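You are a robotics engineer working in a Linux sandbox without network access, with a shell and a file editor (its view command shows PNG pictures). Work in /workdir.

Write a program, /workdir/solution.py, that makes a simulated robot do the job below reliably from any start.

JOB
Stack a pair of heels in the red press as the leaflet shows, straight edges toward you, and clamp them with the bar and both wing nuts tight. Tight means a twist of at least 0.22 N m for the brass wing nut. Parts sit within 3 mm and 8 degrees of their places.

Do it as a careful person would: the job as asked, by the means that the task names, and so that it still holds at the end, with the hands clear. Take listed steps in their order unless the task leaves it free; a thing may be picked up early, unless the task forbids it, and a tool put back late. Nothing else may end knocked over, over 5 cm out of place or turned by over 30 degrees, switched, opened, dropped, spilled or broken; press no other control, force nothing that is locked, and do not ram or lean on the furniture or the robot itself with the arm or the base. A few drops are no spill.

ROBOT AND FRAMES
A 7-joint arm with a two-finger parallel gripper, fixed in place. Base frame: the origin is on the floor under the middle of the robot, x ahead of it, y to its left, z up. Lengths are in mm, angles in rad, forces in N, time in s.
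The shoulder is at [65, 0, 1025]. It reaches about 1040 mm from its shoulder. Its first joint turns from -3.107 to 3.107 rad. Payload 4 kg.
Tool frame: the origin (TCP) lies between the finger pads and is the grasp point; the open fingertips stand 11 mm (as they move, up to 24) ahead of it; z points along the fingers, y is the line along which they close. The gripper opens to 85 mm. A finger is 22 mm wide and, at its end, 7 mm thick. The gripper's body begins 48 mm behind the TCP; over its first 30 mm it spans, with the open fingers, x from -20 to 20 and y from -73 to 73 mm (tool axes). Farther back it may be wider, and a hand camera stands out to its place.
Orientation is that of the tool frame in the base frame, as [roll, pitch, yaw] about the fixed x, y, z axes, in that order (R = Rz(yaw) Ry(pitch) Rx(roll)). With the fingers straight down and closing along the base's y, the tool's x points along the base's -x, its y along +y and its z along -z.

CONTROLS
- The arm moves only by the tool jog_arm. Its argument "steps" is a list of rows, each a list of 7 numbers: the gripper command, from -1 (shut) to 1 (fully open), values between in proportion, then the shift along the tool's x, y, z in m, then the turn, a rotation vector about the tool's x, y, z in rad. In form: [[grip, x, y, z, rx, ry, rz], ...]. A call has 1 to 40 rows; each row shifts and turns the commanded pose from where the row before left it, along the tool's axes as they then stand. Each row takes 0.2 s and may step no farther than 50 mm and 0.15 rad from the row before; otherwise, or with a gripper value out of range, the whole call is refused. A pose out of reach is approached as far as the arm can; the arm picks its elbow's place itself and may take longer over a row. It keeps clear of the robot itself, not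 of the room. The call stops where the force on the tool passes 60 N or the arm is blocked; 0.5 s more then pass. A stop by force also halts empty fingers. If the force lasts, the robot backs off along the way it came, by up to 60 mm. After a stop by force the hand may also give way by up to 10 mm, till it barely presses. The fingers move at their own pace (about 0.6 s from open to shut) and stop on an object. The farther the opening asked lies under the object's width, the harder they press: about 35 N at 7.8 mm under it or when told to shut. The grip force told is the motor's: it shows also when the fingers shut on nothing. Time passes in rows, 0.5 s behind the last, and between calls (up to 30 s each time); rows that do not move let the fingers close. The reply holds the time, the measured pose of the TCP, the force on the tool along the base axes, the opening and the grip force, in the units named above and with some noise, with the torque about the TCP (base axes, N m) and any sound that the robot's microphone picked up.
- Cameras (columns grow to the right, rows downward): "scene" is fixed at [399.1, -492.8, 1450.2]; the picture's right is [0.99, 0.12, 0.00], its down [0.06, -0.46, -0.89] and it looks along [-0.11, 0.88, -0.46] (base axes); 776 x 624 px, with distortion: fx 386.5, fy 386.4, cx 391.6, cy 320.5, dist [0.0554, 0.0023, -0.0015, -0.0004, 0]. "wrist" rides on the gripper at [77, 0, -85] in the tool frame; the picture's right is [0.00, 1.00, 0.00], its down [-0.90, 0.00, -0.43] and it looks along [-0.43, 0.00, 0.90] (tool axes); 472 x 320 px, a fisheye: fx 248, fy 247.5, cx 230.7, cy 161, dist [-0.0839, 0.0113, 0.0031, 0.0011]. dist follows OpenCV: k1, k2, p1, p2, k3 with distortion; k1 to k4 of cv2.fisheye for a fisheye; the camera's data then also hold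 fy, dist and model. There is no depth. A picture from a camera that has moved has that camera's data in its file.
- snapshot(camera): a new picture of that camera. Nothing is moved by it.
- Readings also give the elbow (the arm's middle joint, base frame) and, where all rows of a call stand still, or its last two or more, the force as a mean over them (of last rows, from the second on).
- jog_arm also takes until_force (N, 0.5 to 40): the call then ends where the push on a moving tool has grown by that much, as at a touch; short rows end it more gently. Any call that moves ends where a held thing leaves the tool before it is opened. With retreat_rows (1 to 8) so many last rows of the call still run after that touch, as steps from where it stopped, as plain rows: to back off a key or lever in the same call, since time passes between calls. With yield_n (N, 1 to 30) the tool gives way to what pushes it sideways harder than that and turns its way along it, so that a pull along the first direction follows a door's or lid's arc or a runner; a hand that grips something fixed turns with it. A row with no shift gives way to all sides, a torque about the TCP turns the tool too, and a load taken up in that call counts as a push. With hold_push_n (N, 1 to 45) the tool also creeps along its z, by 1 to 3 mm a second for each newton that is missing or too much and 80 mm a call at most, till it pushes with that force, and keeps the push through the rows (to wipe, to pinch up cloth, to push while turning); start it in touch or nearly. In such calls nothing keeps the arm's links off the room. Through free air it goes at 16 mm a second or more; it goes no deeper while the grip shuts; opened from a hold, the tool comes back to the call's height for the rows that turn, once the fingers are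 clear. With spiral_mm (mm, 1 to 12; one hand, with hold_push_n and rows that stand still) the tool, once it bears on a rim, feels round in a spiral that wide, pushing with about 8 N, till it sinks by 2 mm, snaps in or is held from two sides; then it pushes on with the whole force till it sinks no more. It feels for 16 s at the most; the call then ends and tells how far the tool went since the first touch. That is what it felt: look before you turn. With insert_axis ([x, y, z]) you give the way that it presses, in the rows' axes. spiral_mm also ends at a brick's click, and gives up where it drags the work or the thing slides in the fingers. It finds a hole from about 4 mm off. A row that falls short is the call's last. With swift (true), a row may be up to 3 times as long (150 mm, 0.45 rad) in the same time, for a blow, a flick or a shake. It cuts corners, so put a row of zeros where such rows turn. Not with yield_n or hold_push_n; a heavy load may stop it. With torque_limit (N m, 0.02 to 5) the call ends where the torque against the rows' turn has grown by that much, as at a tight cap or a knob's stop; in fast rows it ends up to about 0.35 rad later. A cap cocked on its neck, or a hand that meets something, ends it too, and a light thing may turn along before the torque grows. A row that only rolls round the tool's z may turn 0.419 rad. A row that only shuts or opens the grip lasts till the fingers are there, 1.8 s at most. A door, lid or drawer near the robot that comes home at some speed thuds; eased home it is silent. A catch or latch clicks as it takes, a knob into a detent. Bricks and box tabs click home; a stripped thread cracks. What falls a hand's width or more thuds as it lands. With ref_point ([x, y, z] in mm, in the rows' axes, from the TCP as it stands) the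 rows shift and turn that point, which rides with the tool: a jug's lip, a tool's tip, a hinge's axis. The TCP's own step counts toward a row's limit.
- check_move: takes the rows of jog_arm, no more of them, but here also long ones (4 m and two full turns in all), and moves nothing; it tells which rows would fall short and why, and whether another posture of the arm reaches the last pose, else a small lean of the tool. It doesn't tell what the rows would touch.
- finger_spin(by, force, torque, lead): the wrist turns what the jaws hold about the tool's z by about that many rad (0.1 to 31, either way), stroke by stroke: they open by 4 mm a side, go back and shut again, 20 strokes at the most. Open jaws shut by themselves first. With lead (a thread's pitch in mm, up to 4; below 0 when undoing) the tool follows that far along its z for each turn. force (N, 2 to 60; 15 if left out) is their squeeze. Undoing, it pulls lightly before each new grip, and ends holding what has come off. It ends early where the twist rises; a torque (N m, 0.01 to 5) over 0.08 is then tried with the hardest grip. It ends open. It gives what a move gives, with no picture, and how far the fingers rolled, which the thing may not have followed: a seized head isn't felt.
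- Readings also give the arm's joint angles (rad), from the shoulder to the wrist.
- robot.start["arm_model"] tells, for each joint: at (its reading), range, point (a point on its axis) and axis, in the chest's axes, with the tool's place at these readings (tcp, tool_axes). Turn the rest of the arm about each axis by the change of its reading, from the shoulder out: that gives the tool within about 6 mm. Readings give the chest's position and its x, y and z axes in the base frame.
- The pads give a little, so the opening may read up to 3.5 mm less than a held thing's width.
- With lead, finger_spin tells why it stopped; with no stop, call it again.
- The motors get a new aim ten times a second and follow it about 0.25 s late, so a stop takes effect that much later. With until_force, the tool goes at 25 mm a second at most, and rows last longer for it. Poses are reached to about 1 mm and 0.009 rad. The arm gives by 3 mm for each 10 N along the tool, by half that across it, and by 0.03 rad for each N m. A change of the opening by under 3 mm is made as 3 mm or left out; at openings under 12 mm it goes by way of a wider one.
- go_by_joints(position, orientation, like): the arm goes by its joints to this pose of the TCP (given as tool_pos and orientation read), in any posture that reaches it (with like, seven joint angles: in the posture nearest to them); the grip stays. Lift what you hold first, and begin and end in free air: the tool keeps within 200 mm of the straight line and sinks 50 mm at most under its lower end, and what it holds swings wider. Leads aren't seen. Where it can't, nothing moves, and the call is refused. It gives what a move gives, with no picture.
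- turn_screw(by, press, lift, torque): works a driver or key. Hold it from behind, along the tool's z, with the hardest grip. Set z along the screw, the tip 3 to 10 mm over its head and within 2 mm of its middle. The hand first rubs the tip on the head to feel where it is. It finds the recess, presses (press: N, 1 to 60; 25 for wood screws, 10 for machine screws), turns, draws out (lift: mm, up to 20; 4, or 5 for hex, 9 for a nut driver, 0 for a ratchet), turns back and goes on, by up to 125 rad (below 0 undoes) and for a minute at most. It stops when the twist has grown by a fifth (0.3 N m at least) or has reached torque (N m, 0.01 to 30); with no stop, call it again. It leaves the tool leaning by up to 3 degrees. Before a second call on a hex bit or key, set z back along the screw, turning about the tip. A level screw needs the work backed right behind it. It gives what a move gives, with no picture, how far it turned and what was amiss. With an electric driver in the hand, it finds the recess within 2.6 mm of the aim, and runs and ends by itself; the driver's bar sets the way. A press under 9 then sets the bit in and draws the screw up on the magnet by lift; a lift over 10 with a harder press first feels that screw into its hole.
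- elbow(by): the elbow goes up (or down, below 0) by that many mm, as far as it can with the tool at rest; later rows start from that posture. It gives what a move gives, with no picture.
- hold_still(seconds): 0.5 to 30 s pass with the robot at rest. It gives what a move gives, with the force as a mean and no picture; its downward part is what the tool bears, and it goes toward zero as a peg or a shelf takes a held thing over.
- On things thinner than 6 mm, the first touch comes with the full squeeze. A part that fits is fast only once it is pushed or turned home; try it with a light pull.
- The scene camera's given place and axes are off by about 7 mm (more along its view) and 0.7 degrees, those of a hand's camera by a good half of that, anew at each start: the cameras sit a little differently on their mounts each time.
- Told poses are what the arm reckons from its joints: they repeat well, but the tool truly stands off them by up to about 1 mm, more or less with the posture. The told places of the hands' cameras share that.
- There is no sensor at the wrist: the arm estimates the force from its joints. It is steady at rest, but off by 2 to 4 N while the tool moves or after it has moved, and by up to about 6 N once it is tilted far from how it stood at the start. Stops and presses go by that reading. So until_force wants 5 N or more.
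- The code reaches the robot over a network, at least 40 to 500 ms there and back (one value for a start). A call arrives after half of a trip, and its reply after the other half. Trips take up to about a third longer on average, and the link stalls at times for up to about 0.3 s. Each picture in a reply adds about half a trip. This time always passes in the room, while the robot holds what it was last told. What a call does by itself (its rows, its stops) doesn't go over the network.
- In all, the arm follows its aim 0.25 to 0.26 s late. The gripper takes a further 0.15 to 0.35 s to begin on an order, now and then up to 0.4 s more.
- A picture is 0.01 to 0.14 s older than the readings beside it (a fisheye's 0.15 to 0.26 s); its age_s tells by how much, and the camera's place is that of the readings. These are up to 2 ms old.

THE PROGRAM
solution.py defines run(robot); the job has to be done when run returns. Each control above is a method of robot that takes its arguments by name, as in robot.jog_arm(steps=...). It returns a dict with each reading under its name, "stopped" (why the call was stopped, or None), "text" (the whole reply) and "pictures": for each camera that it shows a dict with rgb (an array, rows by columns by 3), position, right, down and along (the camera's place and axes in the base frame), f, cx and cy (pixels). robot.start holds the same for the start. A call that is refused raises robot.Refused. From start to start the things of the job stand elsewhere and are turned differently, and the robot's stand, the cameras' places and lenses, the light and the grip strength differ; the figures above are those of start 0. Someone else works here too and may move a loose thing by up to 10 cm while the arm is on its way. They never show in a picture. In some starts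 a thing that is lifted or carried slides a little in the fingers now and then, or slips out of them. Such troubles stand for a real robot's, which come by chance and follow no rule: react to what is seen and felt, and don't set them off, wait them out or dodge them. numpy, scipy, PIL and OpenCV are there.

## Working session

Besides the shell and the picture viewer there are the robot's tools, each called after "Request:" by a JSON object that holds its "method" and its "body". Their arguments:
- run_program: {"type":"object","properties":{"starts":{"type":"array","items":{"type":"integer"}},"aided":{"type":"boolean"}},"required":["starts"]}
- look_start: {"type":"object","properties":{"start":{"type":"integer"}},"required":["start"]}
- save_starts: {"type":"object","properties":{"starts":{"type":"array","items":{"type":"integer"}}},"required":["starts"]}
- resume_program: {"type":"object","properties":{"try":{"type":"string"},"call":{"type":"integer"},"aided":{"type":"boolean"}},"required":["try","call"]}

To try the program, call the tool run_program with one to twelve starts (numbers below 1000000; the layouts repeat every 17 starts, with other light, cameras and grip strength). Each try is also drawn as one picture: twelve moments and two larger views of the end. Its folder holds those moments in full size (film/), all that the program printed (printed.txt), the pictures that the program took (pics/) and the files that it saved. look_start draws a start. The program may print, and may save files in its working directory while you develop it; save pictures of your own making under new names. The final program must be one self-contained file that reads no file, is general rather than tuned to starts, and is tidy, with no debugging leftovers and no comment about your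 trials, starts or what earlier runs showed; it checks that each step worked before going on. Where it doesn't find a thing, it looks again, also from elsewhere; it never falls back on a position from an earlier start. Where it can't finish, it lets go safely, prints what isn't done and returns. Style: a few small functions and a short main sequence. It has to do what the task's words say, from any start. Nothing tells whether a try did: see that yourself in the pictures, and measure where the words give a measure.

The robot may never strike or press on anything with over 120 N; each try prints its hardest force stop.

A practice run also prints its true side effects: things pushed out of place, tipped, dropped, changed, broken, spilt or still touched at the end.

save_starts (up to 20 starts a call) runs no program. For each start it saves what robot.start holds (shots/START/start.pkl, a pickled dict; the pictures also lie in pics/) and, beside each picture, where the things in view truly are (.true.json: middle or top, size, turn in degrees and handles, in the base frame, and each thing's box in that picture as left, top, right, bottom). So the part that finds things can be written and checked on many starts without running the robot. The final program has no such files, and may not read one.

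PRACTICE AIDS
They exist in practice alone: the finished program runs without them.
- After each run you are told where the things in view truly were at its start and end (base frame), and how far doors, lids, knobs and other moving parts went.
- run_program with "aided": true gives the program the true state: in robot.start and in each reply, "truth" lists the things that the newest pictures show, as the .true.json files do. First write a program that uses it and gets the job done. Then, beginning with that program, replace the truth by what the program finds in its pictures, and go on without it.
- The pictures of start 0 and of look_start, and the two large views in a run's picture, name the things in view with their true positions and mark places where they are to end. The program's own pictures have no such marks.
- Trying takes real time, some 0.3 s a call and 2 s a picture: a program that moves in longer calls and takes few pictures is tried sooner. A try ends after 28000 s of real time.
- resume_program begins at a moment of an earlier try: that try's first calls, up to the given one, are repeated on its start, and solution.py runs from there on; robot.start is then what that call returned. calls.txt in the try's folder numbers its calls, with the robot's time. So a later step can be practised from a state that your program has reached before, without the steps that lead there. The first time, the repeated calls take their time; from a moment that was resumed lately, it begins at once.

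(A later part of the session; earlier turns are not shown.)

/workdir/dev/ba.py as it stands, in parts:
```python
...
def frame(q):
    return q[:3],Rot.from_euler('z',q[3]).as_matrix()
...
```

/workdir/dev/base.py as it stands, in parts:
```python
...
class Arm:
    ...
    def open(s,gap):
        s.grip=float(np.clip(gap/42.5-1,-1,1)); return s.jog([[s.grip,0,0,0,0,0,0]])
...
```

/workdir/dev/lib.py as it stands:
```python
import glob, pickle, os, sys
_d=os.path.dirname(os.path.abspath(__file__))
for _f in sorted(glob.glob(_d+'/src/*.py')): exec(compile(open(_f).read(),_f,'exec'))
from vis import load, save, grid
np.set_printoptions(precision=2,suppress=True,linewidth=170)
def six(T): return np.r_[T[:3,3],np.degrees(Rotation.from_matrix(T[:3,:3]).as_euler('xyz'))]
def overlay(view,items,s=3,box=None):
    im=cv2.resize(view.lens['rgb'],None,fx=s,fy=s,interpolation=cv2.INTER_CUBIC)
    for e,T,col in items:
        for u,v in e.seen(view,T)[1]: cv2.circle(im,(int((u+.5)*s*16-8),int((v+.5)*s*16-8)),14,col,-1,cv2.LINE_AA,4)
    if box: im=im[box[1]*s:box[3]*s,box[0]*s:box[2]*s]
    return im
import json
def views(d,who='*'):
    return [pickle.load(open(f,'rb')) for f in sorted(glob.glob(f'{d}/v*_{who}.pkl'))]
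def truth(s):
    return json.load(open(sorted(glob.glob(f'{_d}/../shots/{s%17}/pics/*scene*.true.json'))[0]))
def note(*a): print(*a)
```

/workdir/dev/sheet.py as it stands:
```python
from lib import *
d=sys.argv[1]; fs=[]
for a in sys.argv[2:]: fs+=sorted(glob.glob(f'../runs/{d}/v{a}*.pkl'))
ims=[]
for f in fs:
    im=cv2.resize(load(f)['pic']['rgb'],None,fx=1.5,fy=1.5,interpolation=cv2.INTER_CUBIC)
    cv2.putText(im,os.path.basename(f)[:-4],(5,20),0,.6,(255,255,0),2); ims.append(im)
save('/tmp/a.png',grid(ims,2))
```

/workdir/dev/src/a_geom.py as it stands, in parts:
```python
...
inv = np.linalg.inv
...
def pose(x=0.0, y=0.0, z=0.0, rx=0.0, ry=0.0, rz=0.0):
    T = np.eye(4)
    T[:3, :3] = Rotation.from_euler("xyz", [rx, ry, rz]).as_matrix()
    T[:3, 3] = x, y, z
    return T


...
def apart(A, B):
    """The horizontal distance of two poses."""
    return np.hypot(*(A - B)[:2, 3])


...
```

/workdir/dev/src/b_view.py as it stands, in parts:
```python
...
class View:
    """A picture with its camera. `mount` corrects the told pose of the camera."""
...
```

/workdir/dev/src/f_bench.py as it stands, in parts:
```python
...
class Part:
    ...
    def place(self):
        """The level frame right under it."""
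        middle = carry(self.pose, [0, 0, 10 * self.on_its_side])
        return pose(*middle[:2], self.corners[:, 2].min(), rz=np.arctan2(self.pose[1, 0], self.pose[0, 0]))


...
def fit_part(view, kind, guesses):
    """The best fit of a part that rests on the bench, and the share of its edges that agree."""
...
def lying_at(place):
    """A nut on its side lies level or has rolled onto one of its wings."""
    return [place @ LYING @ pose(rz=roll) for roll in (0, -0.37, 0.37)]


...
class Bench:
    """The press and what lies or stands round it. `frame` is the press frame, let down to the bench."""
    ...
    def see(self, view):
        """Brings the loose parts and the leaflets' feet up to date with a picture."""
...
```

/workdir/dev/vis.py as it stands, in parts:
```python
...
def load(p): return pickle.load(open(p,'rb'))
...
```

```bash
cd /workdir/dev; grep -v -e line_up -e '^near' -e KEEP -e stroke ../runs/025_start0/printed.txt | cut -c1-210; grep -A14 '^caught' ../runs/025_start0/printed.txt | grep stroke | head -11 | cut -c1-120; echo; head -3 ../runs/025_start1/printed.txt | cut -c1-400; ls ../runs/025_start1/*.pkl | xargs -n1 basename | tail -42 | tr '\n' ' '
```

```text
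[('black', -361, -18), ('nut', -364, 60), ('cream', 265, 93), ('black', 64, 107), ('cream', -169, 66), ('orange', -245, -78), ('orange', 226, -15), ('brown', -156, -46), ('brown', 186, -105), ('bar', -122, -177
took cream level -0.3 gap 58.7 59.0 at [-169.81   67.02] 86.2
down cream -1 [-0.43  0.54  0.09  0.03 -0.31  0.2 ] [1.5, -1.5, 3.3] 100.7
shift cream yaw 4.71 w 60.0 lean 0.3 [265.29  93.46] [180.  75.] 0.52
took cream level -0.63 gap 60.1 60.0 at [265.81  93.25] 121.0
took cream level -0.74 gap 58.7 59.0 at [178.89  73.75] 148.1
down cream 1 [ 0.16  0.46  0.06  0.15 -0.18 -0.08] [0.1, -0.4, 2.3] 163.3
took orange level -0.69 gap 57.1 57.5 at [226.34 -15.88] 181.0
down orange -1 [-0.02  0.62 -0.14 -0.04  0.12  0.06] [0.0, -0.2, 3.4] 198.5
took orange level -0.49 gap 57.1 57.5 at [-245.24  -78.44] 216.9
down orange 1 [-0.26  0.46 -0.01 -0.29  0.64 -0.69] [0.3, -0.9, 3.6] 235.6
took brown level -0.47 gap 56.1 56.0 at [-155.96  -46.23] 252.4
down brown -1 [ 0.1   0.41 -0.2   0.1   0.01  0.18] [1.1, -0.4, 2.4] 267.6
took brown level -0.45 gap 56.1 56.0 at [ 185.99 -105.62] 291.7
down brown 1 [ 0.39  0.57 -0.09 -0.08 -0.   -0.54] [0.4, 0.2, 2.7] 304.7
shift black yaw 3.14 w 54.5 lean 0 [ 64.97 106.87] [180.  75.] 1.05
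took black level -0.36 gap 52.1 54.5 at [ 64.71 107.05] 323.5
took black level -0.65 gap 52.1 54.5 at [180.87  74.4 ] 352.0
down black -1 [-0.24  0.43 -0.46 -0.32 -0.26 -0.25] [0.6, -0.8, 2.6] 370.8
took black level -0.45 gap 52.1 54.5 at [-361.05  -18.49] 388.6
down black 1 [ 0.12 -0.11  0.27 -0.36  0.06  0.3 ] [0.7, -0.9, 3.5] 401.3
took bar level -0.41 gap 34.0 34 at [-104.48 -176.92] 421.6
down bar -1 [ 0.99  0.23 21.25  0.    0.12  0.44] [1.8, 0.4, -0.3] 438.9
down bar -1 [-0.59  0.5  20.96  0.15  0.15  0.03] [1.3, 0.1, -0.3] 447.4
stack ('bar', -1): the bar part did not slide down to its seat
took bar level -0.24 gap 34.0 34 at [-122.89 -176.67] 497.3
down bar -1 [ 0.27 -0.08 -0.74 -0.15  0.14  0.38] [0.4, -0.5, -0.5] 509.6
took nut level -1.09 gap 16.5 38 at [  34.64 -161.07] 530.4
start_nut (-1,): the nut part is not in the fingers
took nut level -0.2 gap 38.0 38 at [ -23.58 -167.79] 574.9
stand [ -60. -135.] 3.14 [-0.4  -0.98  2.55 22.17 -3.49 99.3 ] 588.5
took nut level -0.47 gap 16.8 17.0 at [ -62.55 -135.48] 608.8
touch [ 0.09 -0.14  7.27  0.38  0.14 -0.41] [0.833, 0.922, -0.436, 1.203, 0.405, 1.108, 1.056]
wound [  1.02   0.11   6.27   0.62   0.26 150.06] [1.236, 0.876, 0.426, 1.272, -0.387, 1.052, -2.065] [-0.43, 0.17, 0.12] None
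caught [  1.02   0.11   6.37   0.62   0.26 150.06] [-0.1, 3.2, 1.6] 629.8
nut -1 0.81 [-95.79   0.12  49.83   0.     0.   150.62] 640.1
nut -1 0.8 [-95.92   0.13  44.47   0.     0.   118.37] 758.3
shift nut yaw 1.57 w 38 lean 0.3 [-364.97   59.28] [-240.    5.] -0.0
took nut level -0.63 gap 38.0 38 at [-364.02   59.09] 776.0
took nut level -0.35 gap 38.0 38 at [-235.98    5.16] 797.9
stand [ -60. -135.] 3.14 [ -0.21   0.43   3.45  22.37  -3.93 100.12] 809.3
took nut level -0.78 gap 16.8 17.0 at [ -60.27 -135.71] 830.6
touch [-0.03 -0.16  6.52  0.39 -0.21  0.17] [0.869, 0.853, 0.333, 1.293, -0.291, 1.052, -1.276]
wound [ -0.13  -0.34   6.42   0.21  -0.1  -75.52] [1.014, 0.895, 0.637, 1.323, -0.564, 1.103, -2.405] [-0.38, -0.05, 0.1] None
caught [ -0.18  -0.35   6.42   0.1   -0.1  -75.41] [-0.3, 0.2, 0.4] 847.9
nut 1 0.87 [ 95.78  -0.1   50.28   0.     0.   105.21] 864.8
nut 1 0.82 [ 95.91  -0.2   44.2    0.     0.   121.84] 1003.6
nut -1 0.8 [-95.89   0.08  44.47   0.     0.   118.55] 1011.2
nut -1 0.73 [-95.89   0.05  42.9    0.     0.    16.7 ] 1155.4
nut 1 0.76 [ 95.88  -0.19  44.35   0.     0.   144.28] 1169.3
tighten (1,): the nut does not come tight on the bar
nut 1 0.88 [95.88 -0.06 43.31  0.    0.   52.26] 1329.3
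tighten (1,): the nut does not come tight on the bar
nut 1 0.84 [95.92 -0.04 43.34  0.    0.    8.2 ] 1468.0
nut 1 0.82 [95.92 -0.05 43.32  0.    0.    4.4 ] 1518.0
Done: both heels are stacked and clamped.
 stroke 26.91 -0.07 16.8 [-2.1, 1.5, 1.8] [ 0.9 -1.1] 
 stroke 23.76 0.14 16.8 [-2.7, -0.6, 1.5] [ 1. -1.] 
 stroke 20.61 0.07 16.8 [-2.6, -2.4, 1.9] [ 1.2 -1. ] 
 stroke 17.46 0.21 16.8 [-2.2, 0.7, 1.1] [ 0.9 -1.1] 
 stroke 14.31 0.15 16.8 [-2.7, 0.6, 0.2] [ 1. -1.] 
 stroke 11.17 0.11 16.8 [0.0, 2.0, 2.1] [ 1.2 -1. ] 
 stroke 8.02 0.17 16.8 [-1.6, 0.6, 1.4] [ 0.9 -1.1] 
 stroke 4.87 0.15 16.5 [-1.3, 1.6, 0.2] [ 1. -1.] 
 stroke 1.72 0.12 15.5 [-1.1, 0.9, 1.3] [ 1.2 -1. ] 
 stroke 0.0 0.06 15.5 [-2.0, -1.1, 1.4] [0.3 0. ] 
 stroke 29.66 0.33 16.8 [3.1, -3.3, 1.0] [ 0.8 -1.1] 

[('orange', -294, -43), ('brown', 310, 114), ('black', 42, 105), ('black', 204, 90), ('cream', 195, -102), ('cream', -167, -49), ('orange', -20, -82), ('brown', -194, -157), ('bar', -19, -171), ('nut', 153, -2), ('nut', -160, 69)]
KEEP step0 43 61.1
near cream 0.95 [ 0.01 -0.19  0.01  0.    0.    0.4 ]
v037_line_up.pkl v038_close_in.pkl v039_close_in.pkl v040_close_in.pkl v041_close_in.pkl v042_survey.pkl v043_survey.pkl v044_survey.pkl v045_survey.pkl v046_close_in.pkl v047_close_in.pkl v048_close_in.pkl v049_survey.pkl v050_survey.pkl v051_survey.pkl v052_survey.pkl v053_close_in.pkl v054_close_in.pkl v055_close_in.pkl v056_line_up.pkl v057_line_up.pkl v058_line_up.pkl v059_survey.pkl v060_survey.pkl v061_survey.pkl v062_survey.pkl v063_close_in.pkl v064_survey.pkl v065_survey.pkl v066_survey.pkl v067_survey.pkl v068_close_in.pkl v069_survey.pkl v070_survey.pkl v071_survey.pkl v072_survey.pkl v073_close_in.pkl v074_survey.pkl v075_survey.pkl v076_survey.pkl v077_survey.pkl v078_close_in.pkl 
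```

```bash
cd /workdir/dev && grep -v -e line_up -e '^near' -e KEEP -e stroke -e '^down' ../runs/025_start2/printed.txt | cut -c1-190
```

```text
[('black', -336, -27), ('cream', -77, 97), ('orange', 282, 108), ('black', 190, 99), ('cream', 259, -179), ('orange', -186, -22), ('brown', -180, 60), ('brown', 265, -57), ('bar', -155, -124
took cream level 0.01 gap 58.9 59.0 at [ 259.8  -178.56] 96.5
shift cream yaw 3.14 w 59.0 lean 0.3 [-76.95  97.21] [  30. -135.] 0.52
took cream level -0.34 gap 58.9 59.0 at [-77.15  97.29] 142.0
took cream level 0.05 gap 59.2 59.0 at [  29.86 -135.24] 170.0
took orange level 0.01 gap 57.7 57.5 at [-186.83  -21.74] 208.5
took orange level 0.04 gap 57.1 57.5 at [282.71 107.32] 255.2
took brown level -0.18 gap 56.0 56.0 at [265.95 -57.54] 290.7
shift brown yaw 0 w 56.0 lean 0.3 [-180.32   60.72] [-180.    5.] -2.09
took brown level -0.21 gap 56.0 56.0 at [-180.44   61.17] 327.8
took brown level 0.03 gap 56.0 56.0 at [-180.67    4.56] 361.6
took black level 0.17 gap 51.9 54.5 at [190.78  98.63] 405.4
shift black yaw 3.14 w 54.5 lean 0.3 [-335.85  -26.17] [-210.  -30.] -0.0
took black level -0.11 gap 52.5 54.5 at [-336.38  -25.91] 442.2
took black level -0.2 gap 51.9 54.5 at [-210.18  -30.42] 467.6
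took bar level 0.14 gap 33.9 34 at [-126.67 -123.06] 506.7
not workable nut
shift nut yaw 0 w 20 lean 0 [148.52 -11.04] [180.   5.] 1.05
took nut level -0.9 gap 20.3 20 at [147.79 -11.46] 557.3
took nut level -0.52 gap 38.0 38 at [ 122.88 -123.98] 585.3
stand [  -0. -135.] 3.14 [-0.59  0.93  2.76 21.63 -0.12 89.74] 600.1
took nut level -0.27 gap 16.8 17.0 at [  -2.78 -135.93] 624.0
touch [-0.12 -0.15  7.19  0.04  0.    0.11] [0.991, 0.998, -0.471, 1.044, 0.429, 1.194, 0.932]
wound [  0.02  -0.37   6.29   0.32   0.01 157.8 ] [1.332, 0.942, 0.332, 1.098, -0.297, 1.133, -2.175] [-0.22, -0.08, 0.09] None
caught [  0.04  -0.32   6.29   0.2    0.01 157.68] [-0.4, 0.7, 2.1] 647.0
nut -1 0.81 [-95.8    0.09  49.92   0.     0.   158.5 ] 657.9
nut -1 0.84 [-95.81  -0.    44.46   0.     0.    96.07] 796.1
took nut level -0.58 gap 38.0 38 at [179.72   4.76] 827.0
stand [  -0. -135.] 3.14 [-0.32 -1.14  2.68 21.45  3.63 80.84] 837.5
not workable nut
took nut level -0.13 gap 16.8 17.0 at [  -2.87 -136.29] 873.5
touch [-0.    0.05  6.99 -0.11  0.09  0.01] [1.038, 0.845, 0.325, 1.311, -0.29, 1.03, -1.449]
wound [ -0.1   -0.1    6.79   0.06  -0.03 -65.83] [1.185, 0.888, 0.604, 1.323, -0.518, 1.08, -2.442] [-0.22, -0.02, 0.06] None
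caught [ -0.1   -0.1    6.79   0.06  -0.03 -65.83] [-0.9, 0.9, -0.4] 896.1
nut 1 0.91 [ 95.79   0.    50.23   0.     0.   114.57] 914.1
nut 1 0.85 [ 95.84  -0.08  44.08   0.     0.   141.89] 1061.0
nut -1 0.82 [-95.83  -0.01  44.6    0.     0.    96.28] 1069.4
tighten (-1,): the nut does not come tight on the bar
nut -1 0.86 [-95.87  -0.03  43.09   0.     0.    15.34] 1275.6
tighten (-1,): the nut does not come tight on the bar
nut -1 0.85 [-95.92  -0.01  42.87   0.     0.     1.68] 1427.6
tighten (-1,): the nut does not come tight on the bar
nut -1 0.82 [-95.92   0.1   42.79   0.     0.    -8.64] 1578.6
nut -1 0.83 [-95.9    0.09  42.91   0.     0.   168.87] 1623.4
nut 1 0.81 [ 95.86   0.06  44.02   0.     0.   151.74] 1631.7
tighten (1,): the nut does not come tight on the bar
nut 1 0.8 [95.87  0.02 43.1   0.    0.   44.25] 1827.2
tighten (1,): the nut does not come tight on the bar
nut 1 0.84 [95.9   0.05 43.14  0.    0.    4.59] 1991.8
nut 1 0.8 [95.92  0.1  43.08  0.    0.   -0.04] 2081.0
Done: both heels are stacked and clamped.
```

```bash
cd /workdir/dev && python3 sheet.py 025_start1 064 067 068 073; grep -n -e '^near' -e '^took' ../runs/025_start0/printed.txt | sed -n '28,42p' | cut -c1-120; ls ../runs/025_start0/v*.pkl | xargs -n1 basename | sed -n '68,100p' | tr '\n' ' '
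```

```text
83:took nut level -0.2 gap 38.0 38 at [ -23.58 -167.79] 574.9
85:near nut 0.9 [ 1.65 -0.   -0.03  0.    0.    0.24]
86:took nut level -0.47 gap 16.8 17.0 at [ -62.55 -135.48] 608.8
107:near nut 0.87 [-0.19 -0.51  0.17 -3.93 -1.19 18.09]
108:took nut level -0.63 gap 38.0 38 at [-364.02   59.09] 776.0
109:near nut 0.81 [ 0.95 -0.71  0.18 -1.63 -3.41  0.81]
110:took nut level -0.35 gap 38.0 38 at [-235.98    5.16] 797.9
112:near nut 0.83 [ 1.67  0.25 -0.01  0.    0.   -0.04]
113:took nut level -0.78 gap 16.8 17.0 at [ -60.27 -135.71] 830.6
v068_line_up.pkl v069_line_up.pkl v070_close_in.pkl v071_close_in.pkl v072_survey.pkl v073_survey.pkl v074_survey.pkl v075_survey.pkl v076_close_in.pkl v077_close_in.pkl v078_close_in.pkl v079_close_in.pkl v080_line_up.pkl v081_line_up.pkl v082_see_nut.pkl v083_see_nut.pkl v084_close_in.pkl v085_close_in.pkl v086_close_in.pkl v087_close_in.pkl v088_close_in.pkl v089_close_in.pkl v090_line_up.pkl v091_line_up.pkl v092_see_nut.pkl v093_see_nut.pkl v094_see_nut.pkl v095_see_nut.pkl v096_see_nut.pkl v097_survey.pkl v098_survey.pkl v099_survey.pkl v100_survey.pkl 
```

View /tmp/a.png

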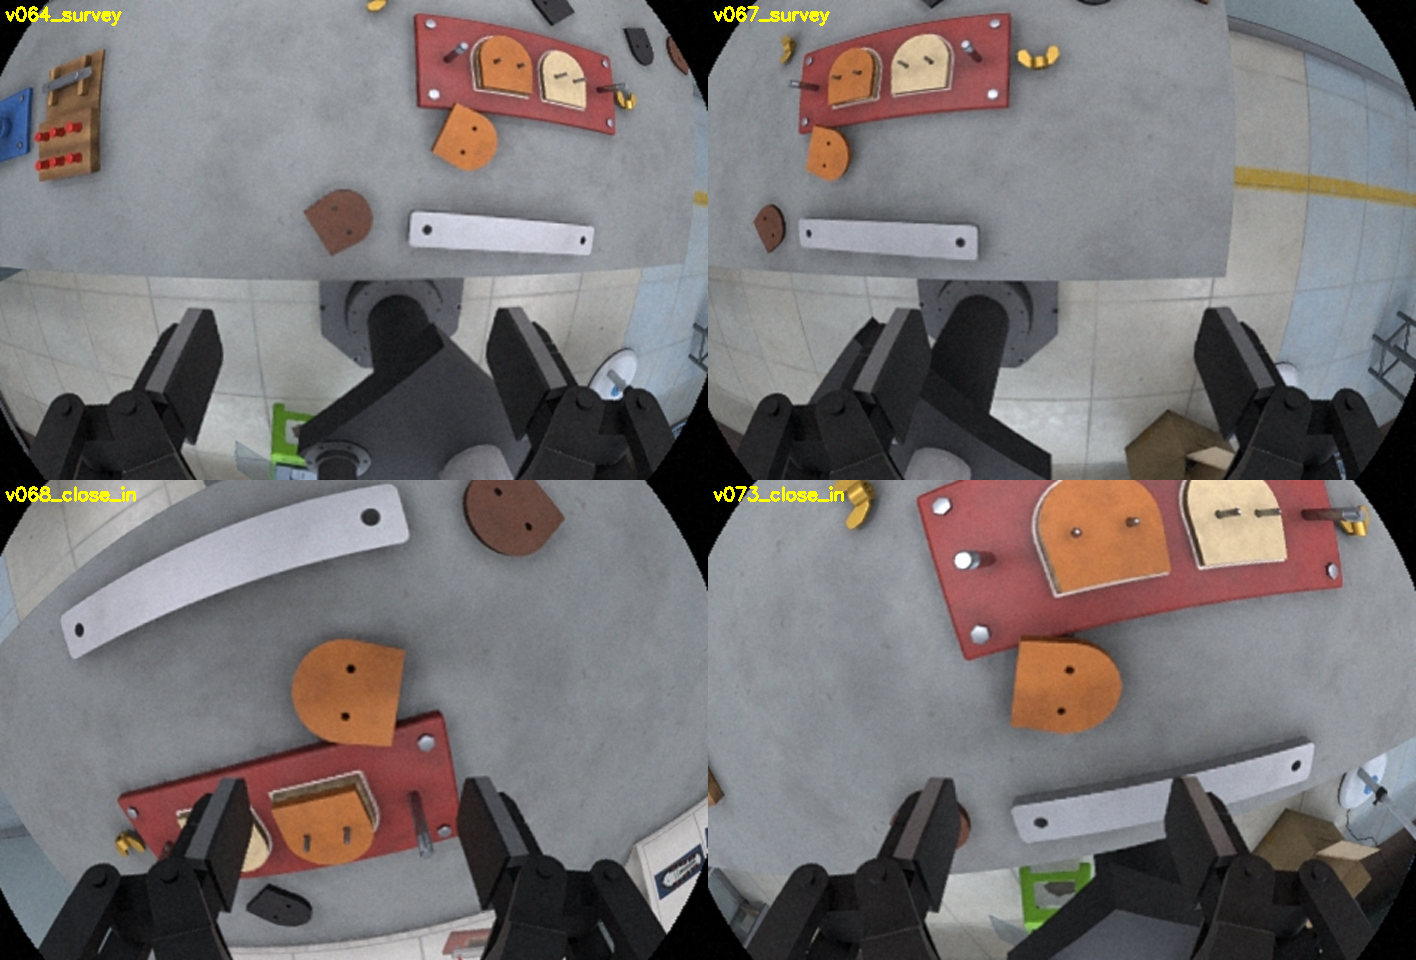

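```bash
cd /workdir/dev && nproc; for s in 0 1 2; do ls -l --time-style=+%H:%M ../runs/025_start$s/*.pkl | awk '{print $6}' | sort | sed -n '1p;$p' | tr '\n' ' '; ls -l --time-style=+%H:%M ../runs/025_start$s/printed.txt | awk '{print $6}'; done; ls -l --time-style=+%H:%M ../runs/024_start0/printed.txt | awk '{print $6}'; grep -n -e '^near bar' -e '^near nut' ../runs/025_start0/printed.txt | head -5; grep -h line_up ../runs/025_start1/printed.txt | cut -c1-70; ls ../runs/025_start0/v*.pkl | xargs -n1 basename | sed -n '50,68p' | tr '\n' ' '; python3 sheet.py 025_start0 052 053 070 071
```

```text
2
06:03 06:36 06:36
06:03 06:11 06:11
06:03 06:53 06:53
05:54
59:near bar 0.76 [ 1.17 -0.   -0.14  0.    0.    0.01]
72:near bar 0.95 [-0.59  0.33 -0.21  0.    0.    0.02]
78:near nut 0.83 [-1.04  0.22 -0.26  0.02  2.01 -2.2 ]
82:near nut 0.78 [ 0.73 -0.83 -0.42 -2.26 -2.62  0.02]
85:near nut 0.9 [ 1.65 -0.   -0.03  0.    0.    0.24]
 line_up 0.95 slip [-0.07  0.17 -0.3   0.26 -0.13  0.15] off [ 0.02  1
 line_up 0.93 slip [ 0.32  0.34 -0.1   0.16 -0.26  0.21] off [ 0.36  0
 line_up 0.86 slip [-1.18  0.73 -1.53 -0.59 -0.73  0.21] off [-0.89  1
 line_up 0.87 slip [-1.41  0.68 -1.52 -0.66 -0.62  0.29] off [-0.06 -0
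 line_up 0.91 slip [ 0.05  0.3  -0.26 -0.08  0.17 -0.11] off [-0.58  0
 line_up 0.93 slip [ 0.39  0.64 -0.23 -0.06  0.09 -0.13] off [-0.43 -0
 line_up 0.96 slip [ 0.46  0.22 -0.35 -0.05  0.03  0.01] off [ 0.44  0
v050_close_in.pkl v051_line_up.pkl v052_line_up.pkl v053_close_in.pkl v054_close_in.pkl v055_line_up.pkl v056_line_up.pkl v057_line_up.pkl v058_line_up.pkl v059_line_up.pkl v060_line_up.pkl v061_line_up.pkl v062_survey.pkl v063_survey.pkl v064_survey.pkl v065_survey.pkl v066_close_in.pkl v067_close_in.pkl v068_line_up.pkl 
```

View /tmp/a.png

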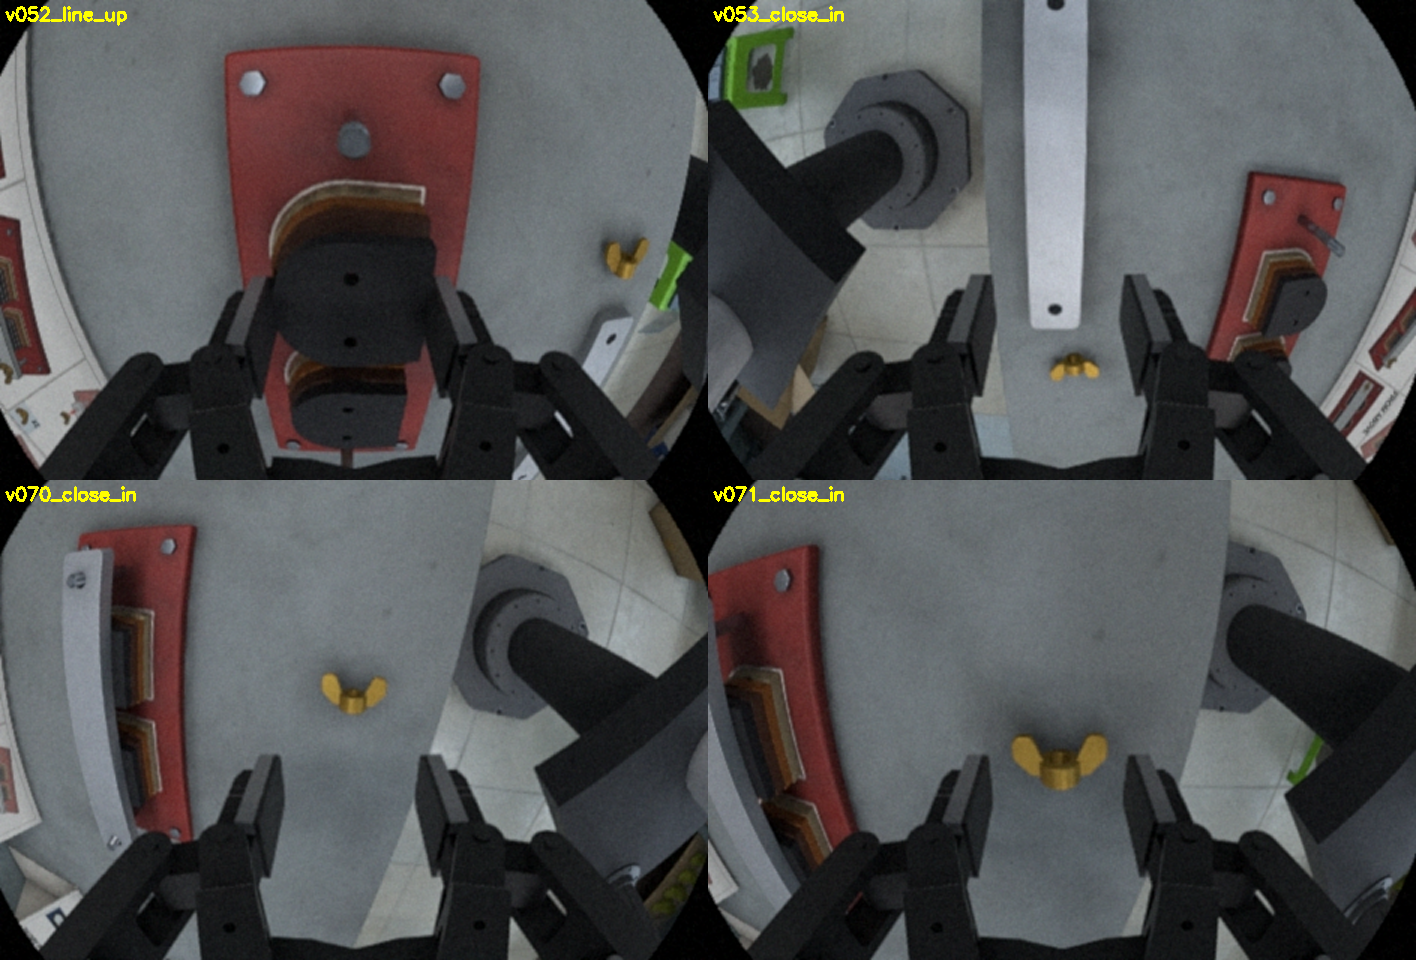

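```bash
cd /workdir/dev && cat > t12.py <<'E'
from lib import *
d=pickle.load(open('../runs/025_start0/state_step9.pkl','rb'))
for n in ('070','071','076','077','084','085','086','087'):
    v=load(glob.glob(f'../runs/025_start0/v{n}*.pkl')[0]); view=View(v['pic'],v['offset'],v['mount']); b=Bench(d['press']); b.see(view)
    for p in b.loose:
        if p.kind=='nut' and apart(p.pose,v['pose'])<40:
            fits=[fit_part(view,'nut',[g]) for g in lying_at(p.place)]
            print(n,'tool',six(inv(p.place)@v['pose']),[(round(float(np.degrees(np.arcsin(f.pose[2,0]))),1),round(float(s),2),round(float(f.place[2,3]-b.frame[2,3]),1)) for f,s in fits])
E
python3 t12.py; sed -n '76,84p' ../runs/025_start0/printed.txt | cut -c1-150; grep -n -B3 -A6 'snapshot' ../runs/025_start0/calls.txt | sed -n '1,3p'
```

```text
070 tool [  -1.43   -7.25  128.05 -177.9     0.11  -84.5 ] [(4.3, 0.85, 0.5), (-13.4, 0.8, 0.7), (13.0, 0.75, 0.4)]
071 tool [  -0.19   -6.88   53.11 -179.28    0.11  -92.43] [(-1.3, 0.83, 0.3), (-9.3, 0.68, 0.3), (6.9, 0.7, 0.5)]
076 tool [  -4.41   -7.76  131.29 -168.62    0.11  -90.04] [(0.1, 0.7, -0.5), (-12.2, 0.56, -0.7), (22.7, 0.83, -1.0)]
077 tool [  -4.57   -8.08   55.42 -168.62    0.11  -87.37] [(8.4, 0.67, -0.3), (-17.8, 0.4, -0.4), (22.5, 0.8, -0.8)]
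084 tool [  0.47  -1.83 130.88 177.67 -17.07 -91.77] [(1.6, 0.75, 0.1), (-14.6, 0.68, 0.1), (12.3, 0.71, -0.0)]
085 tool [  2.42  -0.48  57.82 171.72 -16.73 -85.09] [(4.0, 0.86, 0.6), (-16.3, 0.76, 0.4), (7.7, 0.85, 0.6)]
086 tool [   3.68   -7.42  128.65 -177.67   -0.23  -89.57] [(-1.7, 0.54, -0.0), (-18.5, 0.55, -0.0), (22.4, 0.77, -0.5)]
087 tool [  -3.75   -7.04   57.71 -168.22   -0.29  -87.13] [(10.9, 0.72, -0.9), (-19.2, 0.4, -1.0), (21.3, 0.86, -1.0)]
down bar -1 [ 0.27 -0.08 -0.74 -0.15  0.14  0.38] [0.4, -0.5, -0.5] 509.6
KEEP step9 328 511.9
near nut 0.83 [-1.04  0.22 -0.26  0.02  2.01 -2.2 ]
took nut level -1.09 gap 16.5 38 at [  34.64 -161.07] 530.4
start_nut (-1,): the nut part is not in the fingers
KEEP trouble340 340 532.3
near nut 0.78 [ 0.73 -0.83 -0.42 -2.26 -2.62  0.02]
took nut level -0.2 gap 38.0 38 at [ -23.58 -167.79] 574.9
stand [ -60. -135.] 3.14 [-0.4  -0.98  2.55 22.17 -3.49 99.3 ] 588.5
1-1 4.9 s go_by_joints
2-2 5.7 s jog_arm
3-3 6.8 s jog_arm
```

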